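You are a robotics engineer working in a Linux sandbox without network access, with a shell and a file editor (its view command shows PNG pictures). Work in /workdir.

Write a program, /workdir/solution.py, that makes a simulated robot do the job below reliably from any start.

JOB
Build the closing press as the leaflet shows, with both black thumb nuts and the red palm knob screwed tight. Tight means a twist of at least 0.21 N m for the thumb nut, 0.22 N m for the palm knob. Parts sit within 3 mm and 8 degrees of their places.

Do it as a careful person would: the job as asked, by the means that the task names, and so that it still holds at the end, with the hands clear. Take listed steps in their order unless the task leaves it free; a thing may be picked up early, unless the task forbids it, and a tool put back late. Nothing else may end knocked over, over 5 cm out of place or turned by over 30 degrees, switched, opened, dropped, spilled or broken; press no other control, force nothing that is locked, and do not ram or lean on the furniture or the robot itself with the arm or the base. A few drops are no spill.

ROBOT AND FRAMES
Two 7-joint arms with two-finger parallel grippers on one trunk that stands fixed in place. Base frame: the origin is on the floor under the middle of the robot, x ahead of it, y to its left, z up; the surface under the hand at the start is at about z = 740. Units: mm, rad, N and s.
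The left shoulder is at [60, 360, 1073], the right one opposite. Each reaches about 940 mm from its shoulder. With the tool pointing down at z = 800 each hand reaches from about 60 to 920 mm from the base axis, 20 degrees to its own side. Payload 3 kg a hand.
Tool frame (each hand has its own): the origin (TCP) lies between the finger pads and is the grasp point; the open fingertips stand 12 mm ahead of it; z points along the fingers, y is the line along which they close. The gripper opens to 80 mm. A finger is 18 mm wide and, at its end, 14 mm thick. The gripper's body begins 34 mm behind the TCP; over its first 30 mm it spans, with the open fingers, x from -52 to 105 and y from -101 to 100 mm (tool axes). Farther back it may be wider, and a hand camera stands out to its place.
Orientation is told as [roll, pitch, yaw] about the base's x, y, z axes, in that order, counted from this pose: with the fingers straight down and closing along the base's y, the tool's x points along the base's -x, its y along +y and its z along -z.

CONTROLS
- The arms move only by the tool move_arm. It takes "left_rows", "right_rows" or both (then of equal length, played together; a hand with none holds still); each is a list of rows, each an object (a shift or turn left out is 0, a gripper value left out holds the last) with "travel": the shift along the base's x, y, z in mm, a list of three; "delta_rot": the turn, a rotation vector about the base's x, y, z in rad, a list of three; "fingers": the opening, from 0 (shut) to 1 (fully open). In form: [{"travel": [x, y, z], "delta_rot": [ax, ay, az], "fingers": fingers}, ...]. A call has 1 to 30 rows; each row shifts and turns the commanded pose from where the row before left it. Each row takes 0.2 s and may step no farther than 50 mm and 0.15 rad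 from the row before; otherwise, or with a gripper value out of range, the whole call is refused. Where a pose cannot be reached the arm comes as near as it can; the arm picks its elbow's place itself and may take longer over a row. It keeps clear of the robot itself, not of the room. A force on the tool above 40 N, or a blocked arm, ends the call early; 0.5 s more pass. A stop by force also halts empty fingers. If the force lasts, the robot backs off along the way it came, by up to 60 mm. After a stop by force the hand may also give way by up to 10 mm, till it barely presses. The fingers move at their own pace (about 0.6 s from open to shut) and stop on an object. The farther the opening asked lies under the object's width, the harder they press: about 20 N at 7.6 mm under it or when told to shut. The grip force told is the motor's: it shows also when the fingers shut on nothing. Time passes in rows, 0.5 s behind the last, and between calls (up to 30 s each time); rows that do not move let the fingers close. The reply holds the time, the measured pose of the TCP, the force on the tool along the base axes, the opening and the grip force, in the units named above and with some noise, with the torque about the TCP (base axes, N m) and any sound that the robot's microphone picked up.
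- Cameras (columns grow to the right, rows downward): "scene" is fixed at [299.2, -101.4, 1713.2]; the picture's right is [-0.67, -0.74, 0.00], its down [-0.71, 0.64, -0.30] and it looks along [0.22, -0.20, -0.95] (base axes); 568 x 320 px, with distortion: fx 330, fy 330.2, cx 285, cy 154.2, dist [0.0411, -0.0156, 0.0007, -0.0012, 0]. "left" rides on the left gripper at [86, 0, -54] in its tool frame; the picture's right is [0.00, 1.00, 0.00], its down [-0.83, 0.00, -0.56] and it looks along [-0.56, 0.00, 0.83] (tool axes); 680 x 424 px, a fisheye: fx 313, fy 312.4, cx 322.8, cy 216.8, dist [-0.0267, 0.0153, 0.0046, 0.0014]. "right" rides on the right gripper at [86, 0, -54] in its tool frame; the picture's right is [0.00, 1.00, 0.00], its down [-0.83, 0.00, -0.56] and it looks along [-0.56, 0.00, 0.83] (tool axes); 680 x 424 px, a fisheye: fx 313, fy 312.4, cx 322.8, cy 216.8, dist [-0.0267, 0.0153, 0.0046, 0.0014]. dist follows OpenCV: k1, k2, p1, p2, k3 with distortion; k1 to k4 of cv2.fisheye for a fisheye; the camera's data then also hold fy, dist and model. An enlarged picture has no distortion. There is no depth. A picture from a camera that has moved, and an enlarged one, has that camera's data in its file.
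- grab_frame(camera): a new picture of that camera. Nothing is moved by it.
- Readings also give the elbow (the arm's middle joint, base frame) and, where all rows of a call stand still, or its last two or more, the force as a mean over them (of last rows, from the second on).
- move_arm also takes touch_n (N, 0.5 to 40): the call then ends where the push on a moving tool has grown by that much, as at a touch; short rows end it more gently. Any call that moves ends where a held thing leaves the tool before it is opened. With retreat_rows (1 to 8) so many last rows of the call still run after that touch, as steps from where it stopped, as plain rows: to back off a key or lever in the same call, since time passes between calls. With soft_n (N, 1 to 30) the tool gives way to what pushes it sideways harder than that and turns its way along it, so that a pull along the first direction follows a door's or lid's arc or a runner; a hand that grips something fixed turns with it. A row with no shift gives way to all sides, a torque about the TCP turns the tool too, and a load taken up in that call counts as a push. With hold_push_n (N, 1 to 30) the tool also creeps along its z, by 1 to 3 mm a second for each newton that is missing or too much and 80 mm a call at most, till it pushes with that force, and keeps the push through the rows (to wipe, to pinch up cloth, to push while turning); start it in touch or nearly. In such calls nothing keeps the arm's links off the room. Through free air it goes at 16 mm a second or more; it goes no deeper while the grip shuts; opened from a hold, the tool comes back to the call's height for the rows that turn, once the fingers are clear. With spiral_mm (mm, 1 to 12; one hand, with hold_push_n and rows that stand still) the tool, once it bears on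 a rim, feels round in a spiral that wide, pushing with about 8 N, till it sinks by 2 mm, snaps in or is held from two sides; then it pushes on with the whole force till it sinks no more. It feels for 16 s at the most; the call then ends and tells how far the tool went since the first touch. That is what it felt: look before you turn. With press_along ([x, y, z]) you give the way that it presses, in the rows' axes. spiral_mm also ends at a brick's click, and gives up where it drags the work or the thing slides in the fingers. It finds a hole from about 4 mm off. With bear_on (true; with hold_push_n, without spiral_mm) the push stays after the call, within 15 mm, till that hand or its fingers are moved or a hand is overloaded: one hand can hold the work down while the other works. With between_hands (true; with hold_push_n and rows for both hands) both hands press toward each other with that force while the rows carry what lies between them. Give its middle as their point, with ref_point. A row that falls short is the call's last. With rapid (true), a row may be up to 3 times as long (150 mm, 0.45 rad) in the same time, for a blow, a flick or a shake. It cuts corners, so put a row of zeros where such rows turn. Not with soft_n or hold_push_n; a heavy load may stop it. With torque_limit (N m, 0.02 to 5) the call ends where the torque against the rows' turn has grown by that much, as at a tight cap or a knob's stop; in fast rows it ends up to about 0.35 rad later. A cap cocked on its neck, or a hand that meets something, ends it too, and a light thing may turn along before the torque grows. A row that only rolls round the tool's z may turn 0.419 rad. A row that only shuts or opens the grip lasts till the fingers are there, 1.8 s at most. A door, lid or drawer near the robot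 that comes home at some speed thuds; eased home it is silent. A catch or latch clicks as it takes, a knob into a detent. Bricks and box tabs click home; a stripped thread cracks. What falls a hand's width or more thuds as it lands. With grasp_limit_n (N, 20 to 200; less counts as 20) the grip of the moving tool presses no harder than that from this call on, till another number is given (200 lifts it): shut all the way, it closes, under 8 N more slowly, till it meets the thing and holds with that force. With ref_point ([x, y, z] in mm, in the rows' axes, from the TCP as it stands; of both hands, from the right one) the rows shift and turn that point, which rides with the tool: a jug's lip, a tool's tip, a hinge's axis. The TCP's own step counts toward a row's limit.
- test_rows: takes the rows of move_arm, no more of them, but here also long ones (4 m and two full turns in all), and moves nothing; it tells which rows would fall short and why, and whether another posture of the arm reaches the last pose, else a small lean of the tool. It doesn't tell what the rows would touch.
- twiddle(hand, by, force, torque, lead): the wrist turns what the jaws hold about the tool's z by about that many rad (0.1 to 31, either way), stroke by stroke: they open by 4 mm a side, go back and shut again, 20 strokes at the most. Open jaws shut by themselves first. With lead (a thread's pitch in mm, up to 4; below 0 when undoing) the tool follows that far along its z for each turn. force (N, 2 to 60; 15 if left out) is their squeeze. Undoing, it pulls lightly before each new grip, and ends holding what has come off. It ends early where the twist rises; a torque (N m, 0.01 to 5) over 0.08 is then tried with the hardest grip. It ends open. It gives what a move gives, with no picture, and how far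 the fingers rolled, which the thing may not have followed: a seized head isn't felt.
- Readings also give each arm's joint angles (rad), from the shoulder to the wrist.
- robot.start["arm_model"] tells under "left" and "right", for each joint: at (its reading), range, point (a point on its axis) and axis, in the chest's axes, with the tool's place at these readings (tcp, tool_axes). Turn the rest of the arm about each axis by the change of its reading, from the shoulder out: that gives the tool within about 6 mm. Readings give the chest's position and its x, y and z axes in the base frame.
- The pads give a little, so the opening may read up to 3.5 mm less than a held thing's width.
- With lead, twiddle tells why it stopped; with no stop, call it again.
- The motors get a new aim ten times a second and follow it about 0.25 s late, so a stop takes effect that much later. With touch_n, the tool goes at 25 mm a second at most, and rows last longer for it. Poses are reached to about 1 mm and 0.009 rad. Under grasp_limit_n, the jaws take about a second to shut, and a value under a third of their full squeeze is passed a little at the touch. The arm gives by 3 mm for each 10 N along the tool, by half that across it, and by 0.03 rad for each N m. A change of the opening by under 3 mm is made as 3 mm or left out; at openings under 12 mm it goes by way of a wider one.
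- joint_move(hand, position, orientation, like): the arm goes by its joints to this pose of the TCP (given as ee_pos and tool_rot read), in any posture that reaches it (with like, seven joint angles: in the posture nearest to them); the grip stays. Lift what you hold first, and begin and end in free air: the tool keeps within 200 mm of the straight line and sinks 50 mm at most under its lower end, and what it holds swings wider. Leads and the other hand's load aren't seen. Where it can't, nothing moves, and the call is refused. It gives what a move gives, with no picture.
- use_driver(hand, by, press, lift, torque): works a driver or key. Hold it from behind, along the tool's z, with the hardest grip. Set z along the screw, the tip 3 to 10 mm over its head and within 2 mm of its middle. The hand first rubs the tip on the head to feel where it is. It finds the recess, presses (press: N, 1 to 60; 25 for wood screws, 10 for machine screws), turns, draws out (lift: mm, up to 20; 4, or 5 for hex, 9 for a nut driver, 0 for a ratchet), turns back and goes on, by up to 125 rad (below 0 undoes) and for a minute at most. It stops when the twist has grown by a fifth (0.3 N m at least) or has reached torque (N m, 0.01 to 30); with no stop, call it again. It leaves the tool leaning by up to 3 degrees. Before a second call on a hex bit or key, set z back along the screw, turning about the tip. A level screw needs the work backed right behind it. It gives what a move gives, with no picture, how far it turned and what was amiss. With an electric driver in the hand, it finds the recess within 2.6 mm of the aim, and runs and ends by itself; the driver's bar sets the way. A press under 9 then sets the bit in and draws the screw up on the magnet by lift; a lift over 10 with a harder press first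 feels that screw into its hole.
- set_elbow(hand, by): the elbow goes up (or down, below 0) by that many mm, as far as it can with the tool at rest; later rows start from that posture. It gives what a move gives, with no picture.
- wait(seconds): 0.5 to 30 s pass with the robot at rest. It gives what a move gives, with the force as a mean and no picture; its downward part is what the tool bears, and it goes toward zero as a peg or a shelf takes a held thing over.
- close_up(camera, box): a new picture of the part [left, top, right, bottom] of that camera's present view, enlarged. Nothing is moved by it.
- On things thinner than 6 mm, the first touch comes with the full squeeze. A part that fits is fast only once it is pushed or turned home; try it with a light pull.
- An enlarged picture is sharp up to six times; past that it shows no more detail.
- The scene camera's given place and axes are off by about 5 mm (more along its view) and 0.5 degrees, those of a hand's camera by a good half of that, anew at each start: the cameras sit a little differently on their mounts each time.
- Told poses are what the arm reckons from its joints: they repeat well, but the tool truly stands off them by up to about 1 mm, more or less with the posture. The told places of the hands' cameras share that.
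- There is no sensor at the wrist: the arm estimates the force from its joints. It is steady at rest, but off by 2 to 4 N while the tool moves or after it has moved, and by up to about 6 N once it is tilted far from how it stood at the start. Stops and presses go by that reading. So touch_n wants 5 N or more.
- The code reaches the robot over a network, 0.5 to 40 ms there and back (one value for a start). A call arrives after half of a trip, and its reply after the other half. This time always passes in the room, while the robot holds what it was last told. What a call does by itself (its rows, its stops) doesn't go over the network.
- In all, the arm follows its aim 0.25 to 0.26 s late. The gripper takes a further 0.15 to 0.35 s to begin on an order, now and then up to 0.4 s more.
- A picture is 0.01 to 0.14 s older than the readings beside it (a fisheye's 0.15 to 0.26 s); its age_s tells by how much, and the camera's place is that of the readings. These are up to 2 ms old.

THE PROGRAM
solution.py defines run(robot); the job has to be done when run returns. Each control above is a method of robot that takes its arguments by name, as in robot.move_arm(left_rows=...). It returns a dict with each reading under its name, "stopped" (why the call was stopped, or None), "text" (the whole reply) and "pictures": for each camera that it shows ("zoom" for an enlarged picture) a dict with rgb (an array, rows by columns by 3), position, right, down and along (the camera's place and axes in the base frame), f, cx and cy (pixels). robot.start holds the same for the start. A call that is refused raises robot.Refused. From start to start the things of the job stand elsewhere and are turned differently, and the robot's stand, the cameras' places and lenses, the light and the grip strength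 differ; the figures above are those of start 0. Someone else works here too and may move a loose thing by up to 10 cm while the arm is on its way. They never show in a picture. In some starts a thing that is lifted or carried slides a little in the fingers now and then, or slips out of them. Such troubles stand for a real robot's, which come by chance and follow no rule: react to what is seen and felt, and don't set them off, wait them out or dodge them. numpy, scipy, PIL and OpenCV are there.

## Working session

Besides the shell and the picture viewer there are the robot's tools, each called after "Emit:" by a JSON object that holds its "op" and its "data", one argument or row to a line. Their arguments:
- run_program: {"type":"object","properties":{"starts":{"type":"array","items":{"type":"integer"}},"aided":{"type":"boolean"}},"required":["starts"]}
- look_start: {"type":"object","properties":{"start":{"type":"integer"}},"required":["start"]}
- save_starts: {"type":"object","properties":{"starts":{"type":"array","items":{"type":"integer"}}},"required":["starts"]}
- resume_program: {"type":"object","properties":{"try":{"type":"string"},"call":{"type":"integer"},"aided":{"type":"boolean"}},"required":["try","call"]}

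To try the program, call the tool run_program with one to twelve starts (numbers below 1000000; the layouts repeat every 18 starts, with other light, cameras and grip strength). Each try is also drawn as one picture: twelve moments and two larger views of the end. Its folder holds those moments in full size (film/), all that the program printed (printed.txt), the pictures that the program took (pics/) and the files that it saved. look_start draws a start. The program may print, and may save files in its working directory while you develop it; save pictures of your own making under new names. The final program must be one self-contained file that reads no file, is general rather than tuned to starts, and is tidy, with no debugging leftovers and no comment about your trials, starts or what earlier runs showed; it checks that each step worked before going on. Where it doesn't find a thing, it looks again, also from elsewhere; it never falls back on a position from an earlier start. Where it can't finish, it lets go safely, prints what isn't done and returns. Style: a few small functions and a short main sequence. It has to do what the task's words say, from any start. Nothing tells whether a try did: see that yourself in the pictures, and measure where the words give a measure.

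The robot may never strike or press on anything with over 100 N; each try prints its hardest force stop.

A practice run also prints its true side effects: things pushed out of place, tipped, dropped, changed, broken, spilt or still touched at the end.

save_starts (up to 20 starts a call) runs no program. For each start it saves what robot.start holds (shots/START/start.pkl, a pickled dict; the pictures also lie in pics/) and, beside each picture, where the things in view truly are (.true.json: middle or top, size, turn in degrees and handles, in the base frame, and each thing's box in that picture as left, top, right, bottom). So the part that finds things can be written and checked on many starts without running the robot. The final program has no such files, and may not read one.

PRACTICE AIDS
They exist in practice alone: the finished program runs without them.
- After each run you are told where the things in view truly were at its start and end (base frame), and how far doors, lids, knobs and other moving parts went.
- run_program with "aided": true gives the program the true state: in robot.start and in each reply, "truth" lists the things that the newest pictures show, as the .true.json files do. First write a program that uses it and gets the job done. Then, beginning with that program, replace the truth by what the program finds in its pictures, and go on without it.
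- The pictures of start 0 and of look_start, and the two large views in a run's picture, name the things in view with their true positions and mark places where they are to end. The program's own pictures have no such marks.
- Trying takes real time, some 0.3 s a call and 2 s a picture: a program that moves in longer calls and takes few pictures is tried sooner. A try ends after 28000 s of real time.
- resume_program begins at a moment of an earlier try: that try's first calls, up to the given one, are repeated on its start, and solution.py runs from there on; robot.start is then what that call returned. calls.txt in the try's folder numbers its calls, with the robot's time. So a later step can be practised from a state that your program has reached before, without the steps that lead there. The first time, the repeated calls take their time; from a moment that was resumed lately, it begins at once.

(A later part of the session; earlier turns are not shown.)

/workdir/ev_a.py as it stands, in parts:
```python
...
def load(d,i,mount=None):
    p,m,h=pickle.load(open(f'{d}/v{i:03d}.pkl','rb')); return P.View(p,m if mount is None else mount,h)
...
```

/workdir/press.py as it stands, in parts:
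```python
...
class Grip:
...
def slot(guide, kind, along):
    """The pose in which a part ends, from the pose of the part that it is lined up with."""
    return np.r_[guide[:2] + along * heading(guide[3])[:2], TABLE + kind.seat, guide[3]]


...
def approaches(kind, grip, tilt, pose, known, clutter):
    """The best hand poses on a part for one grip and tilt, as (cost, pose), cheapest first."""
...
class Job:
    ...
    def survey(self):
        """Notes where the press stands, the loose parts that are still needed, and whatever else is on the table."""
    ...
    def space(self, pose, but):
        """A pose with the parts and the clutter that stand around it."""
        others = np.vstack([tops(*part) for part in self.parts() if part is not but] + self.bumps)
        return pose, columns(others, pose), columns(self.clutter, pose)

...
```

```bash
cd /workdir && for s in 162 163 164 165 166 167 169 170; do echo == $s; grep -B1 -A1 "torque_limit" runs/022_start$s/log.txt | grep -v "^--" | sed -E 's/\{"right joints.*//; s/el\[[^]]*\]//; s/ +/ /g; s/\{.grasp_limit_n.: 60\}//' | awk '{print}' | sed -E 's/-> \[[^]]*\]//; s/F\[[^]]*\]//' | cut -c1-150; done
```

```text
== 162
 #497 t968 move_1  rot[0. 0. 1.68]  T[ 0.05 -0.34 0.01] op28.7 gf34 
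 #498 t970 move_20{'torque_limit': 0.45}  rot[0. 0. 1.44]  T[-0.13 -0.25 0.15] op27.3 gf32 stopped in row 8 (right hand): the torque grew by the amoun
 #499 t971 move_1  rot[0. 0. 1.45]  T[ 0. -0.01 0.26] op38.1 gf0 
 #598 t1309 move_1  rot[-0. 0. 2.]  T[0.01 0.3 0.21] op29.0 gf33 
 #599 t1311 move_20{'torque_limit': 0.45}  rot[-0. 0. 1.89]  T[-0.01 -0.25 -0.05] op29.0 gf33 stopped in row 4 (right hand): the torque grew by the am
 #600 t1312 move_1  rot[-0. 0. 1.89]  T[-0.04 0. 0.17] op39.2 gf0 
 #1025 t2287 move_1  rot[0. 0. 1.83]  T[ 0.18 -0.08 0.14] op42.7 gf33 
 #1026 t2288 move_20{'torque_limit': 0.45}  rot[0. 0. 1.75]  T[0.16 0.05 0.02] op42.7 gf33 stopped in row 4 (right hand): the torque grew by the amoun
 #1027 t2289 move_1  rot[-0. 0. 1.76]  T[0.17 0.11 0.12] op52.8 gf0 
== 163
 #464 t920 move_1  rot[ 0. -0. 1.55]  T[ 0.02 -0.15 -0.02] op27.5 gf25 
 #465 t922 move_20{'torque_limit': 0.45}  rot[ 0. -0. 1.47]  T[ 0.27 -0.13 -0.09] op27.5 gf25 stopped in row 4 (right hand): the torque grew by the am
 #466 t923 move_1  rot[ 0. -0. 1.48]  T[ 0.27 -0.1 -0.05] op38.5 gf0 
 #498 t1124 move_1  rot[-0. 0. 1.91]  T[ 0.33 -0.16 -0.04] op29.2 gf25 
 #499 t1128 move_20{'torque_limit': 0.45}  rot[0. 0.01 1.46]  T[ 0.09 -0.22 -0.17] op27.4 gf25 stopped in row 14 (right hand): the torque grew by the 
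 #500 t1129 move_1  rot[0. 0.01 1.47]  T[ 0.13 -0.1 -0.04] op38.3 gf0 
 #729 t1675 move_1  rot[-0. 0. 1.73]  T[ 0.08 0. -0.1 ] op43.0 gf25 
 #730 t1676 move_20{'torque_limit': 0.45}  rot[-0. 0. 1.65]  T[ 0.2 0.08 -0.09] op43.0 gf26 stopped in row 4 (right hand): the torque grew by the amou
 #731 t1677 move_1  rot[-0. 0. 1.66]  T[0.21 0.08 0.02] op53.0 gf0 
== 164
 #1130 t1540 move_1  rot[0. 0. 1.76]  T[ 0.25 0. -0.23] op28.5 gf43 
 #1131 t1541 move_20{'torque_limit': 0.45}  rot[0. 0. 1.7]  T[ 0.04 -0.17 -0.34] op28.5 gf43 stopped in row 3 (right hand): the torque grew by the amo
 #1132 t1542 move_1  rot[0. 0. 1.71]  T[-0.04 -0.18 -0.2 ] op38.6 gf0 
 #1202 t1836 move_1  rot[ 0. -0. 2.15]  T[ 0.3 0.11 -0.24] op27.6 gf43 
 #1203 t1837 move_20{'torque_limit': 0.45}  rot[-0. -0. 2.07]  T[ 0.42 -0.24 -0.27] op27.2 gf43 stopped in row 4 (right hand): the torque grew by the 
 #1204 t1838 move_1  rot[-0. -0. 2.08]  T[ 0.05 -0.21 -0.04] op38.2 gf0 
 #1594 t2284 move_1  rot[0. 0. 1.98]  T[ 0.31 -0.11 -0.24] op42.8 gf43 
 #1595 t2284 move_20{'torque_limit': 0.45}  rot[0. 0. 1.94]  T[ 0.26 0.02 -0.31] op42.8 gf43 stopped in row 3 (right hand): the torque grew by the amo
 #1596 t2286 move_1  rot[0. 0. 1.95]  T[ 0.24 -0.02 -0.15] op52.8 gf0 
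== 165
 #444 t914 move_1  rot[ 0. -0. 1.75]  T[ 0. -0.42 -0.01] op29.0 gf39 
 #445 t916 move_20{'torque_limit': 0.45}  rot[ 0. -0. 1.68]  T[-0.02 -0.54 -0.16] op29.0 gf39 stopped in row 3 (right hand): the torque grew by the am
 #446 t916 move_1  rot[ 0. -0. 1.69]  T[ 0. -0.4 0.04] op38.9 gf0 
 #536 t1262 move_1  rot[0. 0. 2.09]  T[-0.16 -0.35 -0.11] op28.8 gf39 
 #537 t1264 move_20{'torque_limit': 0.45}  rot[0. 0. 2.04]  T[-0.24 -0.07 -0.23] op28.8 gf39 stopped in row 3 (right hand): the torque grew by the amo
 #538 t1265 move_1  rot[0. 0. 2.04]  T[-0.14 -0.27 -0.03] op38.9 gf0 
 #748 t1771 move_1  rot[0. 0. 1.92]  T[-0.08 -0.62 -0.05] op42.7 gf39 
 #749 t1772 move_20{'torque_limit': 0.45}  rot[0. 0. 1.84]  T[-0.29 0.05 -0.02] op42.7 gf38 stopped in row 3 (right hand): the torque grew by the amou
 #750 t1773 move_1  rot[0. 0. 1.85]  T[-0.29 0.03 0.09] op52.8 gf0 
== 166
 #374 t790 move_1  rot[0. 0. 1.77]  T[0.02 0.06 0.11] op28.8 gf36 
 #375 t791 move_20{'torque_limit': 0.45}  rot[0. 0. 1.71]  T[-0.11 -0.28 0.16] op28.8 gf36 stopped in row 3 (right hand): the torque grew by the amoun
 #376 t792 move_1  rot[0. 0. 1.72]  T[-0.09 -0.04 0.15] op38.8 gf0 
 #408 t995 move_1  rot[ 0. -0. 2.13]  T[ 0.17 -0.42 0.28] op28.4 gf36 
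 #409 t996 move_20{'torque_limit': 0.45}  rot[ 0. -0. 2.1]  T[-0.01 0.15 0.22] op28.4 gf36 stopped in row 3 (right hand): the torque grew by the amoun
 #410 t997 move_1  rot[ 0. -0. 2.1]  T[ 0.07 -0.08 0.22] op38.2 gf0 
 #1002 t2242 move_1  rot[ 0. -0. 1.96]  T[-0.01 -0.04 0.15] op42.8 gf35 
 #1003 t2244 move_20{'torque_limit': 0.45}  rot[0. 0. 1.86]  T[ 0.06 -0.05 -0.03] op42.8 gf36 stopped in row 4 (right hand): the torque grew by the am
 #1004 t2245 move_1  rot[0. 0. 1.87]  T[ 0.04 -0.03 0.08] op52.8 gf0 
== 167
 #560 t1081 move_1  rot[-0. 0. 1.73]  T[ 0.11 0.43 -0.04] op28.8 gf25 
 #561 t1085 move_20{'torque_limit': 0.45}  rot[-0. 0. 1.38]  T[ 0.05 0.15 -0.19] op27.2 gf25 stopped in row 12 (right hand): the torque grew by the am
 #562 t1086 move_1  rot[-0. 0. 1.39]  T[ 0.11 0.38 -0.02] op38.4 gf0 
 #594 t1281 move_1  rot[0. 0. 2.]  T[ 0.37 -0.06 -0.15] op27.5 gf25 
 #595 t1284 move_20{'torque_limit': 0.45}  rot[0. 0. 1.8]  T[ 0.12 0.24 -0.03] op27.2 gf25 stopped in row 7 (right hand): the torque grew by the amoun
 #596 t1286 move_1  rot[0. 0. 1.81]  T[ 0.11 0.21 -0.03] op38.4 gf0 
 #795 t1761 move_1  rot[0. 0. 1.87]  T[0.01 0.08 0.03] op42.9 gf25 
 #796 t1762 move_20{'torque_limit': 0.45}  rot[0. 0. 1.84]  T[ 0.15 0.15 -0.23] op42.9 gf25 stopped in row 3 (right hand): the torque grew by the amou
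 #797 t1763 move_1  rot[0. 0. 1.85]  T[0.08 0.19 0.08] op52.8 gf0 
== 169
 #443 t912 move_1  rot[ 0. -0. 1.72]  T[ 0.08 -0.15 -0.03] op28.9 gf37 
 #444 t917 move_20{'torque_limit': 0.45}  rot[ 0. -0. 1.28]  T[-0.21 0.31 -0.42] op27.0 gf37 stopped in row 14 (right hand): the torque grew by the am
 #445 t918 move_1  rot[ 0. -0. 1.29]  T[-0.18 0.12 -0.04] op38.1 gf0 
 #515 t1202 move_1  rot[-0. 0. 1.97]  T[ 0.07 -0.11 0.07] op28.1 gf37 
 #516 t1205 move_20{'torque_limit': 0.45}  rot[0. 0. 1.84]  T[ 0. -0.16 0.22] op28.1 gf37 stopped in row 5 (right hand): the torque grew by the amount
 #517 t1206 move_1  rot[0. 0. 1.84]  T[0.04 0.09 0.13] op38.1 gf0 
 #918 t2006 move_1  rot[-0. 0. 1.84]  T[0. 0.03 0.04] op42.8 gf36 
 #919 t2007 move_20{'torque_limit': 0.45}  rot[-0. 0. 1.82]  T[ 0.22 0.07 -0.34] op42.8 gf37 stopped in row 3 (right hand): the torque grew by the amo
 #920 t2008 move_1  rot[-0. 0. 1.83]  T[ 0.1 -0.02 -0.01] op52.8 gf0 
== 170
 #622 t1240 move_1  rot[ 0. -0. 1.7]  T[-0.26 -0.33 0.08] op29.0 gf23 
 #623 t1245 move_20{'torque_limit': 0.45}  rot[0. 0. 1.12]  T[-0.26 0.07 -0.15] op27.2 gf23 stopped in row 18 (right hand): the torque grew by the amo
 #624 t1246 move_1  rot[0. 0. 1.13]  T[-0.14 0.08 0.17] op38.2 gf0 
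 #725 t1593 move_1  rot[ 0. -0. 1.97]  T[-0.15 0.1 0.08] op28.8 gf22 
 #726 t1598 move_20{'torque_limit': 0.45}  rot[0. 0. 1.28]  T[-0.43 0.06 0.27] op27.2 gf23 
 #727 t1599 move_1  rot[0. 0. 1.27]  T[-0.3 -0.09 -0.12] op38.2 gf0 
 #731 t1615 move_1  rot[ 0. -0. 1.96]  T[ 0.04 -0.01 -0.07] op28.2 gf23 
 #732 t1622 move_20{'torque_limit': 0.45}  rot[0. 0. 1.28]  T[-0.05 -0.11 0.45] op27.4 gf23 
 #733 t1623 move_1  rot[0. 0. 1.26]  T[-0.13 -0.16 -0.03] op38.4 gf0 
 #737 t1661 move_1  rot[0. 0.01 1.97]  T[-0.19 0.09 0.16] op27.6 gf23 
 #738 t1666 move_20{'torque_limit': 0.38}  rot[0.01 0. 1.26]  T[ 0.02 -0.08 0.08] op27.6 gf23 
 #739 t1668 move_1  rot[0. 0. 1.26]  T[-0.08 -0.01 0.1 ] op38.4 gf0 
 #859 t1939 move_1  rot[ 0. -0. 1.97]  T[-0.12 -0.11 0.06] op27.2 gf23 
 #860 t1940 move_20{'torque_limit': 0.45}  rot[ 0. -0. 1.96]  T[ 0.19 -0.16 0.08] op27.4 gf23 stopped in row 2 (right hand): the torque grew by the am
 #861 t1941 move_1  rot[ 0. -0. 1.96]  T[ 0.1 -0.01 -0.02] op38.2 gf0 
 #1070 t2441 move_1  rot[0. 0. 1.83]  T[-0.43 -0.03 0.01] op43.2 gf23 
 #1071 t2442 move_20{'torque_limit': 0.45}  rot[0. 0. 1.77]  T[-0.25 0.17 -0.16] op43.2 gf23 stopped in row 3 (right hand): the torque grew by the amo
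 #1072 t2444 move_1  rot[0. 0. 1.78]  T[-0.23 0.21 0.05] op53.2 gf0 
```

```bash
cd /workdir && grep -h "twidd" runs/022_start*/log.txt | sed -E 's/\{"right joints.*//; s/"right joints.*//; s/el\[[^]]*\]//; s/ +/ /g; s/F\[[^]]*\]//; s/\{.by.: 31, .force.: 20, //' | cut -c1-210 | tail -42; python simplan.py 0 1 2 3 4 5 6 7 8 9 10 11 12 13 14 15 16 17 | cut -c1-400
```

```text
 #370 t689 twidd0'torque': 0.3, 'lead': 1.25} -> [ 494.2 -369.9 856. ] rot[-0.01 -0.01 -1.72]  T[-0.07 0.14 0.15] op44.4 gf0 {'stops so far': '1, the hardest at 40 N', 'fingers rolled': 19.199, 'strokes': 7}
 #371 t752 twidd0'torque': 0.3, 'lead': 1.25} -> [ 494.1 -370.3 853. ] rot[-0.02 -0. -1.72]  T[-0.03 -0.15 0.15] op42.4 gf0 {'stops so far': '1, the hardest at 40 N', 'fingers rolled': 15.708, 'strokes': 6}
 #372 t787 twidd0'torque': 0.3, 'lead': 1.25} -> [ 494.5 -369.6 852.4] rot[0.01 0.01 1.24]  T[-0.11 0.04 0.02] op42.4 gf0 the twist at the wrist rose to the torque asked for {'stops so far': '1, the hardest at 
 #404 t894 twidd0'torque': 0.3, 'lead': 1.25} -> [ 494.2 -210.3 856.3] rot[ 0. 0. -1.54]  T[ 0.04 -0.24 0.09] op44.4 gf0 {'stops so far': '1, the hardest at 40 N', 'fingers rolled': 19.373, 'strokes': 7}
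 #405 t957 twidd0'torque': 0.3, 'lead': 1.25} -> [ 494.3 -210.6 853.6] rot[-0.01 -0.01 -1.36]  T[0.05 0. 0.13] op42.4 gf0 {'stops so far': '1, the hardest at 40 N', 'fingers rolled': 15.533, 'strokes': 6}
 #406 t991 twidd0'torque': 0.3, 'lead': 1.25} -> [ 494.1 -210.4 853.4] rot[0. 0.01 1.54]  T[0.04 0.01 0.18] op42.4 gf0 the twist at the wrist rose to the torque asked for {'stops so far': '1, the hardest at 40 
 #998 t2137 twidd0'torque': 0.3, 'lead': 1.25} -> [ 493.3 -290.6 888.1] rot[-0.01 -0.01 -1.53]  T[ 0.04 -0.1 0.09] op66.0 gf0 {'stops so far': '1, the hardest at 40 N', 'fingers rolled': 19.199, 'strokes': 7}
 #999 t2203 twidd0'torque': 0.3, 'lead': 1.25} -> [ 493. -291.6 883.6] rot[ 0.01 -0.01 -1.54]  T[ 0.07 0.34 -0.01] op66.0 gf0 {'stops so far': '1, the hardest at 40 N', 'fingers rolled': 15.708, 'strokes': 6}
 #1000 t2239 twidd0'torque': 0.3, 'lead': 1.25} -> [ 493.2 -290.6 882.9] rot[0. 0.01 1.41]  T[ 0.21 -0.24 0.03] op65.0 gf0 the twist at the wrist rose to the torque asked for {'stops so far': '1, the hardest at
 #556 t989 twidd0'torque': 0.3, 'lead': 1.25} -> [ 593.7 -398.8 855.6] rot[-0.01 0.01 -2.47]  T[0.22 0.23 0.01] op42.2 gf0 {'fingers rolled': 19.897, 'strokes': 7}
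 #557 t1050 twidd0'torque': 0.3, 'lead': 1.25} -> [ 593.8 -398.6 853.1] rot[ 0.01 0.01 -2.48]  T[0.2 0.03 0.04] op42.2 gf0 {'fingers rolled': 15.708, 'strokes': 6}
 #558 t1075 twidd0'torque': 0.3, 'lead': 1.25} -> [ 593.1 -399.2 852.8] rot[ 0.01 -0. -0.64]  T[0.32 0.26 0.14] op42.9 gf0 the twist at the wrist rose to the torque asked for {'fingers rolled': 1.955, 'strokes'
 #590 t1187 twidd0'torque': 0.3, 'lead': 1.25} -> [ 614.7 -240.9 856. ] rot[-0. -0. -2.19]  T[-0.01 0.18 0.06] op45.1 gf0 {'fingers rolled': 19.897, 'strokes': 7}
 #591 t1250 twidd0'torque': 0.3, 'lead': 1.25} -> [ 614.7 -240.7 853.9] rot[ 0. 0.01 -2.21]  T[ 0.05 0.05 -0.03] op45.1 gf0 {'fingers rolled': 15.708, 'strokes': 6}
 #592 t1275 twidd0'torque': 0.3, 'lead': 1.25} -> [ 614.7 -240.7 853.1] rot[-0. -0.01 -0.41]  T[ 0.06 0.17 -0.16] op45.4 gf0 the twist at the wrist rose to the torque asked for {'fingers rolled': 2.356, 'stroke
 #791 t1663 twidd0'torque': 0.3, 'lead': 1.25} -> [ 603.9 -319.7 887.2] rot[-0.02 -0.01 -1.79]  T[0.05 0.04 0.17] op65.3 gf0 {'fingers rolled': 19.373, 'strokes': 7}
 #792 t1729 twidd0'torque': 0.3, 'lead': 1.25} -> [ 603.7 -319.9 884.5] rot[ 0. 0. -1.8]  T[0.02 0.12 0.02] op65.3 gf0 {'fingers rolled': 15.708, 'strokes': 6}
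 #793 t1755 twidd0'torque': 0.3, 'lead': 1.25} -> [ 603.8 -319.8 884.4] rot[-0. 0. -0.71]  T[-0.09 0.19 -0.1 ] op66.2 gf0 the twist at the wrist rose to the torque asked for {'fingers rolled': 2.356, 'strokes':
 #439 t816 twidd0'torque': 0.3, 'lead': 1.25} -> [ 695.3 -412.3 858.3] rot[-0.01 0.01 -2.31]  T[0.09 0.13 0.15] op43.4 gf0 {'fingers rolled': 19.722, 'strokes': 7}
 #440 t879 twidd0'torque': 0.3, 'lead': 1.25} -> [ 694.8 -412.5 856.1] rot[ 0.01 0.01 -2.33]  T[-0.05 0.1 -0.04] op42.4 gf0 {'fingers rolled': 15.708, 'strokes': 6}
 #441 t905 twidd0'torque': 0.3, 'lead': 1.25} -> [ 694.4 -412.1 856. ] rot[ 0.01 -0.01 -0.93]  T[-0.19 0.03 -0.21] op42.4 gf0 the twist at the wrist rose to the torque asked for {'fingers rolled': 2.601, 'strok
 #511 t1103 twidd0'torque': 0.3, 'lead': 1.25} -> [ 693.8 -252.2 856.5] rot[-0. -0. -2.06]  T[-0.01 -0.08 -0.1 ] op45.2 gf0 {'fingers rolled': 19.722, 'strokes': 7}
 #512 t1168 twidd0'torque': 0.3, 'lead': 1.25} -> [ 693.8 -252.6 853.6] rot[-0.01 -0.01 -2.06]  T[ 0.01 0. -0.09] op45.2 gf0 {'fingers rolled': 15.708, 'strokes': 6}
 #513 t1195 twidd0'torque': 0.3, 'lead': 1.25} -> [ 693.7 -252.5 853.5] rot[-0.01 0.01 -1.01]  T[ 0.15 -0.09 -0.07] op45.4 gf0 the twist at the wrist rose to the torque asked for {'fingers rolled': 2.601, 'stro
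 #914 t1907 twidd0'torque': 0.3, 'lead': 1.25} -> [ 693.4 -332.9 888.9] rot[ 0. -0. -2.19]  T[ 0.13 0.18 -0.15] op66.0 gf0 {'hardest press of base, trunk or arm so far': '44 N', 'stops so far': 1, 'fingers roll
 #915 t1973 twidd0'torque': 0.3, 'lead': 1.25} -> [ 693.4 -332.4 886. ] rot[ 0.01 0. -2.19]  T[-0.05 -0.16 0.04] op65.0 gf0 {'hardest press of base, trunk or arm so far': '44 N', 'stops so far': 1, 'fingers rol
 #916 t1999 twidd0'torque': 0.3, 'lead': 1.25} -> [ 693. -332.5 885.5] rot[-0.01 -0.01 -0.68]  T[-0.01 -0.22 -0.01] op64.9 gf0 the twist at the wrist rose to the torque asked for {'hardest press of base, trunk 
 #618 t1147 twidd0'torque': 0.3, 'lead': 1.25} -> [ 652.4 -422. 855.2] rot[-0.01 -0. -2.51]  T[-0.3 -0.02 -0.08] op44.4 gf0 {'fingers rolled': 19.897, 'strokes': 7}
 #619 t1208 twidd0'torque': 0.3, 'lead': 1.25} -> [ 653. -421.7 853. ] rot[-0.01 0.01 -2.52]  T[-0.25 -0.01 -0.16] op42.4 gf0 {'fingers rolled': 15.708, 'strokes': 6}
 #620 t1234 twidd0'torque': 0.3, 'lead': 1.25} -> [ 652.8 -422.8 852.6] rot[ 0. 0. -1.19]  T[-0.18 -0.06 -0.07] op42.4 gf0 the twist at the wrist rose to the torque asked for {'fingers rolled': 2.618, 'strokes'
 #721 t1498 twidd0'torque': 0.3, 'lead': 1.25} -> [ 634.6 -262.6 856.5] rot[-0. 0.01 -2.24]  T[-0.32 0.08 -0.21] op44.8 gf0 {'fingers rolled': 19.897, 'strokes': 7}
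 #722 t1560 twidd0'torque': 0.3, 'lead': 1.25} -> [ 634.1 -263.6 853.5] rot[ 0. 0.01 -2.25]  T[-0.15 0.21 0.01] op44.4 gf0 {'fingers rolled': 15.708, 'strokes': 6}
 #723 t1586 twidd0'torque': 0.3, 'lead': 1.25} -> [ 634.2 -263.3 853. ] rot[ 0.01 -0.01 -0.98]  T[-0.14 0.15 -0.18] op42.4 gf0 the twist at the wrist rose to the torque asked for {'fingers rolled': 2.618, 'stro
 #729 t1613 twidd0'torque': 0.3, 'lead': 0.1} -> [ 634.3 -263.9 853.4] rot[-0. 0. 1.91]  T[-0.14 -0.02 -0.04] op43.6 gf0 the twist at the wrist rose to the torque asked for {'fingers rolled': 0.035, 'strokes': 
 #735 t1655 twidd0'torque': 0.3, 'lead': 0.1} -> [ 633.4 -262.3 855.5] rot[ 0. 0.01 -0.39]  T[-0.17 -0.04 -0.15] op43.6 gf0 the twist at the wrist rose to the torque asked for {'fingers rolled': 6.423, 'strokes
 #741 t1733 twidd0'torque': 0.3, 'lead': 0.1} -> [ 630.8 -262.5 856. ] rot[-0. -0. -2.67]  T[-0.35 -0.04 0.02] op43.0 gf0 {'fingers rolled': 7.365, 'strokes': 9}
 #742 t1760 twidd0'torque': 0.3, 'lead': 0.1} -> [ 630.5 -262.6 855.9] rot[-0.01 -0. -2.68]  T[-0.25 0.01 -0.08] op27.8 gf18 the arm has no room for the strokes {'fingers rolled': 0.035, 'strokes': 5}
 #807 t1830 twidd0'torque': 0.3, 'lead': 0.1} -> [ 611.1 -323.8 863.1] rot[-0.01 -0.03 -2.8 ]  T[-0.19 0.08 -0.05] op0.0 gf0 the jaws are shut, and hold nothing {'stops so far': '1, the hardest at 42 N', 'finge
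 #857 t1937 twidd0'torque': 0.3, 'lead': 0.1} -> [ 632.8 -262.1 852.9] rot[ 0. -0. 1.96]  T[-0.01 0.07 0.04] op42.4 gf0 the twist at the wrist rose to the torque asked for {'stops so far': '1, the hardest at 42
 #1066 t2342 twidd0'torque': 0.3, 'lead': 1.25} -> [ 642.1 -341.4 886.3] rot[-0. 0. -2.38]  T[ 0. 0.13 -0.26] op65.0 gf0 {'stops so far': '1, the hardest at 42 N', 'fingers rolled': 19.897, 'strokes': 7}
 #1067 t2409 twidd0'torque': 0.3, 'lead': 1.25} -> [ 642.5 -341.4 883.7] rot[-0.01 0.01 -2.38]  T[-0.21 -0.24 0.03] op65.0 gf0 {'stops so far': '1, the hardest at 42 N', 'fingers rolled': 15.708, 'strokes': 6}
 #1068 t2435 twidd0'torque': 0.3, 'lead': 1.25} -> [ 642. -341.7 883.3] rot[ 0. 0. -0.82]  T[0.06 0.17 0.09] op65.0 gf0 the twist at the wrist rose to the torque asked for {'stops so far': '1, the hardest at 42
0 13s nest g0 t0.45 room 16/10 str 0.0/0.0; MOVE lock nest t0.00 str0.0; to t0.00 str0.0; nut g0 t-0.30 room 15/13 str 0.0/0.1
1 13s 
2 19s MOVE die block t0.30 str1.1; to t0.30 str0.0; MOVE die block t-0.30 str0.1; to t-0.30 str0.0; nest g0 t0.00 room 16/7 str 0.0/0.7; spring g0 t0.45 room 10/5 str 0.0/0.0; spring g0 t0.60 room 21/6 str 0.1/0.0; plate g1 t0.00 room 36/40 str 0.0/0.0; knob g0 t0.45 room 60/99 str 0.5/0.0
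3 15s spring g0 t0.45 room 37/5 str 0.0/0.0; plate g3 t0.00 room 22/48 str 0.0/0.0
4 14s MOVE lock nest t0.00 str0.0; to t0.00 str0.0; nest g0 t0.30 room 19/10 str 0.0/0.0
5 17s plate g3 t0.00 room 26/48 str 0.0/0.0
6 19s plate g3 t0.00 room 34/48 str 0.0/0.0; nut g0 t-0.30 room 9/13 str 0.0/0.0
7 14s nest g0 t0.00 room 29/7 str 1.1/0.0; plate g3 t0.00 room 23/48 str 0.0/0.0; bar g1 t0.00 room 27/15 str 0.0/0.0
8 15s MOVE lock nest t0.00 str0.0; to t0.00 str0.0; plate g1 t0.00 room 37/40 str 0.0/0.0
9 13s plate g3 t0.00 room 42/48 str 0.0/0.0; bar g1 t0.00 room 42/15 str 0.0/0.0
10 16s block g1 t0.45 room 12/4 str 0.0/0.0; pin g0 t0.30 room 15/7 str 0.0/0.0; nest g0 t0.45 room 71/10 str 0.6/0.0; MOVE lock nest t-0.30 str0.5; to t-0.30 str0.0; plate g3 t0.00 room 21/48 str 0.0/0.0; punch g0 t0.45 room 51/7 str 0.0/0.0
11 17s pin g0 t0.45 room 63/7 str 0.0/0.0; nest g0 t0.45 room 11/10 str 0.0/0.0; plate g1 t0.00 room 48/40 str 0.0/0.0; punch g0 t0.30 room 15/7 str 0.0/0.0; bar g1 t0.00 room 32/15 str 0.0/0.0
12 16s block g1 t0.45 room 82/4 str 0.0/0.0; spring g0 t-0.30 room 59/4 str 0.8/0.0; bar g1 t0.00 room 41/15 str 0.0/0.0
13 13s nest g0 t0.45 room 10/10 str 0.3/0.0; plate g3 t0.00 room 12/48 str 0.0/0.0; nut g0 t-0.30 room 71/13 str 0.1/0.0
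14 14s nest g0 t0.30 room 22/10 str 0.0/0.0; plate g3 t0.00 room 24/48 str 0.0/0.0
15 14s nest g0 t0.30 room 7/10 str 0.0/0.0; plate g3 t0.00 room 21/48 str 0.0/0.0
16 15s MOVE lock nest t-0.30 str0.9; to t-0.30 str0.0; plate g4 t0.00 room 20/55 str 0.0/0.0
17 12s nest g0 t0.45 room 15/10 str 0.0/0.0; spring g0 t0.30 room 22/4 str 0.0/0.0
```

```bash
cd /workdir && cat > t2.py <<'E'
import pickle,numpy as np,press as P
np.set_printoptions(precision=2,suppress=True,linewidth=200)
base,mount,loose,cl=pickle.load(open('runs/022_start164/survey.pkl','rb'))
K={k.name:k for k in vars(P).values() if isinstance(k,P.Kind)}
j=P.Job.__new__(P.Job); j.base=base; j.loose=[(K[n],p) for n,p in loose]; j.clutter=cl; j.done=[]; j.bumps=[]
for k,p in j.loose: print(k.name,p[[0,1,3]],end='; ')
print(base)
part=[p for p in j.loose if p[0] is P.BLOCK][0]
here=j.space(part[1],part); there=j.space(P.slot(base,P.BLOCK,0),part)
for along in (-40,-32,-24,-12,0,12,24,32,40):
  row=[]
  for tilt in (0,.15,.3,.38,.45,.6):
    g=P.Grip(36,5,along); a=P.approaches(P.BLOCK,g,tilt,*here); b=P.approaches(P.BLOCK,g,tilt,*there)
    row.append('%5s/%5s'%tuple('%.1f'%x[0][0] if x else '-' for x in(a,b)))
  print('%4d'%along,' | '.join(row))
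E
python t2.py; grep -n -B6 -m1 "hardest press" runs/022_start169/log.txt | sed -E 's/\{"right joints.*//; s/ +/ /g' | cut -c1-330; grep -l "hardest press" runs/0*/log.txt
```

```text
ram plate [ 547.48 -278.33    1.62]; die block [ 263.88 -265.68    1.51]; keeper bar [ 351.57 -547.01    0.61]; lock nest [ 389.51 -153.24    1.27]; punch [388.84 -24.16  -0.31]; lock nest [251.27 -20.87   1.47]; stop collar [ 447.35 -104.32    0.  ]; stop collar [ 511.33 -133.97    0.11]; return spring [ 297.74 -392.51    0.06]; thumb nut [ 544.48 -413.77    0.18]; thumb nut [ 501.51 -480.04    0.11]; return spring [ 247.55 -392.79   -0.16]; punch [511.61 -51.57   0.33]; locating pin [402.16 -83.34  -0.34]; locating pin [ 276.35 -167.72   -0.29]; palm knob [ 227.27 -487.75    0.  ]; [ 417.82 -298.76  740.02    1.39]
 -40     -/  0.3 |     -/  0.4 |     -/  0.1 |     -/  0.3 |     -/  0.8 |     -/  0.1
 -32     -/    - |     -/  0.4 |     -/    - |     -/    - |     -/  0.8 |   8.3/    -
 -24     -/    - |     -/  1.3 |     -/    - |     -/    - |     -/  0.3 |   6.3/    -
 -12     -/    - |     -/    - |     -/    - |     -/  0.5 |     -/    - |   3.4/    -
   0     -/    - |     -/    - |     -/    - |     -/    - |   4.5/    - |   1.1/    -
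  12     -/    - |     -/    - |     -/    - |   4.4/    - |   2.3/    - |     -/    -
  24     -/    - |     -/    - |     -/    - |     -/    - |     -/    - |     -/    -
  32     -/    - |     -/    - |   6.2/    - |     -/    - |     -/    - |     -/    -
  40     -/    - |     -/    - |   5.0/    - |     -/    - |     -/    - |     -/    -
1341- >plan t1733 #852 (((palm knob [ 767.21 -608.45 740. -0. ])) fallen palm knob [ 545. -380. 740. 4.72])
1342- <plan ((palm knob [ 767.21 -608.45 740. -0. ]) Grip(44,14.0,-2.0,0.00) [ 766.58 -606.55 766.85 -1.25 -0.55] [ 545.04 -385. 764.19 -1.56 1. ]) cpu 0.1
1343- >take t1733 #853 ((palm knob [ 767.21 -608.45 740. -0. ]) Grip(44,14.0,-2.0,0.00) [ 766.58 -606.55 766.85 -1.25 -0.55])
1344- #854 t1739 move_16 -> [ 766.6 -606.1 935.7] rot[-0. -0.55 -1.25] F[-2. 0. 1.] T[0.08 0.18 0.06] op53.0 gf0 el[ 332. -326. 1251.] 
1345- #855 t1740 move_3 -> [ 766.6 -605.9 935.7] rot[-0. -0.55 -1.25] F[-2. 0. 1.] T[0.1 0.17 0.1 ] op53.0 gf0 el[ 332. -326. 1251.] 
1346- #856 t1747 move_30{'touch_n': 10} -> [ 766.5 -606.5 819.2] rot[-0. -0.55 -1.25] F[-1. 0. 3.] T[0.22 0.16 0.03] op53.0 gf0 el[ 364. -330. 1190.] 
1347: #857 t1751 move_15{'touch_n': 10} -> [ 764.9 -608.2 787.6] rot[ 0.01 -0.56 -1.25] F[-1. -0. 3.] T[ 0.36 0.21 -0.27] op53.0 gf0 el[ 371. -333. 1170.] stopped in row 15 (right hand): the arm was blocked (forearm on something outside); the commanded pose is now the measured one 
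runs/022_start162/log.txt
runs/022_start169/log.txt
```

```bash
cd /workdir && grep -n -B5 -A1 -m1 "hardest press" runs/022_start162/log.txt | sed -E 's/\{"right joints.*//; s/ +/ /g' | cut -c1-420; grep -n "blocked" runs/0*/log.txt | sed -E 's/\{"right joints.*//; s/ +/ /g' | cut -c1-330 | head; sed -n 1347,1356p runs/022_start169/log.txt | sed -E 's/"right joints.*//; s/ +/ /g' | cut -c1-460; ls runs/022_start169/film
```

```text
673- <plan ((fallen thumb nut [ 635. -530. 740. 4.71]) Grip(29,7.0,-7.0,0.00) [ 635.05 -523. 759.84 -1.58 -0.55] [ 653.3 -526.24 756.45 0.85 0.8 ]) cpu 0.2
674- >take t1027 #529 ((fallen thumb nut [ 635. -530. 740. 4.71]) Grip(29,7.0,-7.0,0.00) [ 635.05 -523. 759.84 -1.58 -0.55])
675- #530 t1032 move_25 -> [ 635.7 -521.8 935.5] rot[ 0. -0.55 -1.57] F[ 1. 0. -0.] T[ 0.12 0.13 -0.05] op39.9 gf0 el[ 238. -351. 1347.] 
676- #531 t1034 move_3 -> [ 635.7 -521.9 935.6] rot[ 0. -0.55 -1.57] F[1. 0. 0.] T[ 0.12 0.14 -0.06] op39.9 gf0 el[ 238. -351. 1347.] 
677- #532 t1040 move_30{'touch_n': 10} -> [ 635.6 -522.7 815.1] rot[ 0. -0.55 -1.57] F[ 1. 0. -0.] T[0.1 0.11 0.03] op39.9 gf0 el[ 302. -340. 1291.] 
678: #533 t1043 move_16{'touch_n': 10} -> [ 637.8 -524.3 770.8] rot[ 0.01 -0.55 -1.58] F[ 1. -0. -0.] T[0.1 0.17 0. ] op39.9 gf0 el[ 328. -284. 1244.] stopped in row 15 (right hand): the arm was blocked (forearm on something outside); the commanded pose is now the measured one 
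679- FAILED take the fingers did not get round the fallen thumb nut
runs/022_start162/log.txt:678: #533 t1043 move_16{'touch_n': 10} -> [ 637.8 -524.3 770.8] rot[ 0.01 -0.55 -1.58] F[ 1. -0. -0.] T[0.1 0.17 0. ] op39.9 gf0 el[ 328. -284. 1244.] stopped in row 15 (right hand): the arm was blocked (forearm on something outside); the commanded pose is now the measured one 
runs/022_start169/log.txt:1347: #857 t1751 move_15{'touch_n': 10} -> [ 764.9 -608.2 787.6] rot[ 0.01 -0.56 -1.25] F[-1. -0. 3.] T[ 0.36 0.21 -0.27] op53.0 gf0 el[ 371. -333. 1170.] stopped in row 15 (right hand): the arm was blocked (forearm on something outside); the commanded pose is now the measured one 
 #857 t1751 move_15{'touch_n': 10} -> [ 764.9 -608.2 787.6] rot[ 0.01 -0.56 -1.25] F[-1. -0. 3.] T[ 0.36 0.21 -0.27] op53.0 gf0 el[ 371. -333. 1170.] stopped in row 15 (right hand): the arm was blocked (forearm on something outside); the commanded pose is now the measured one {
 FAILED take the fingers did not get round the palm knob
 FAILED shift the fingers did not get round the palm knob
HARNESS the fingers did not get round the palm knob
 >put_back t1751 #857 ()
 >survey t1751 #857 ()
 #858 t1753 move_8 -> [ 764.6 -608.4 935. ] rot[ 0. -0.55 -1.25] F[0. 0. 1.] T[ 0.11 0.07 -0.02] op53.0 gf0 el[ 331. -326. 1252.] {
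 #859 t1756 move_13 -> [ 438.8 -445.4 1019.7] rot[ 0. -0. 0.] F[-2. -2. 1.] T[ 0.18 -0.02 0.15] op53.0 gf0 el[ -8. -428. 1385.] {
 #860 t1758 joint0{'position': [439.1, -445.7, 1019.5], 'orientation': [0, 0, 0], 'like': [-0.274, -0.421, 0.051, 2.646, 0.028, 0.918, -0.243]} -> [ 439.3 -445.9 1019.7] rot[ 0. -0. 0.] F[-2. -1. 2.] T[ 0.13 -0.11 0.21] op53.0 gf0 el[ 8. -343. 1395.] {'hardest press of base, trunk or arm so far': '44 N', 'stops so far': 1}
 #861 t1761 move_12 -> [ 608.2 -663.5 984.1] rot[-0. 0.3 1.15] F[-2. 1. 2.] T[-0.11 -0.04 -0.03] op53.0 gf0 el[ 226. -428. 1346.] {
00_0s.png
01_51s.png
02_115s.png
03_185s.png
04_284s.png
05_399s.png
06_658s.png
07_927s.png
08_1168s.png
09_1449s.png
10_1694s.png
11_2022s.png
```

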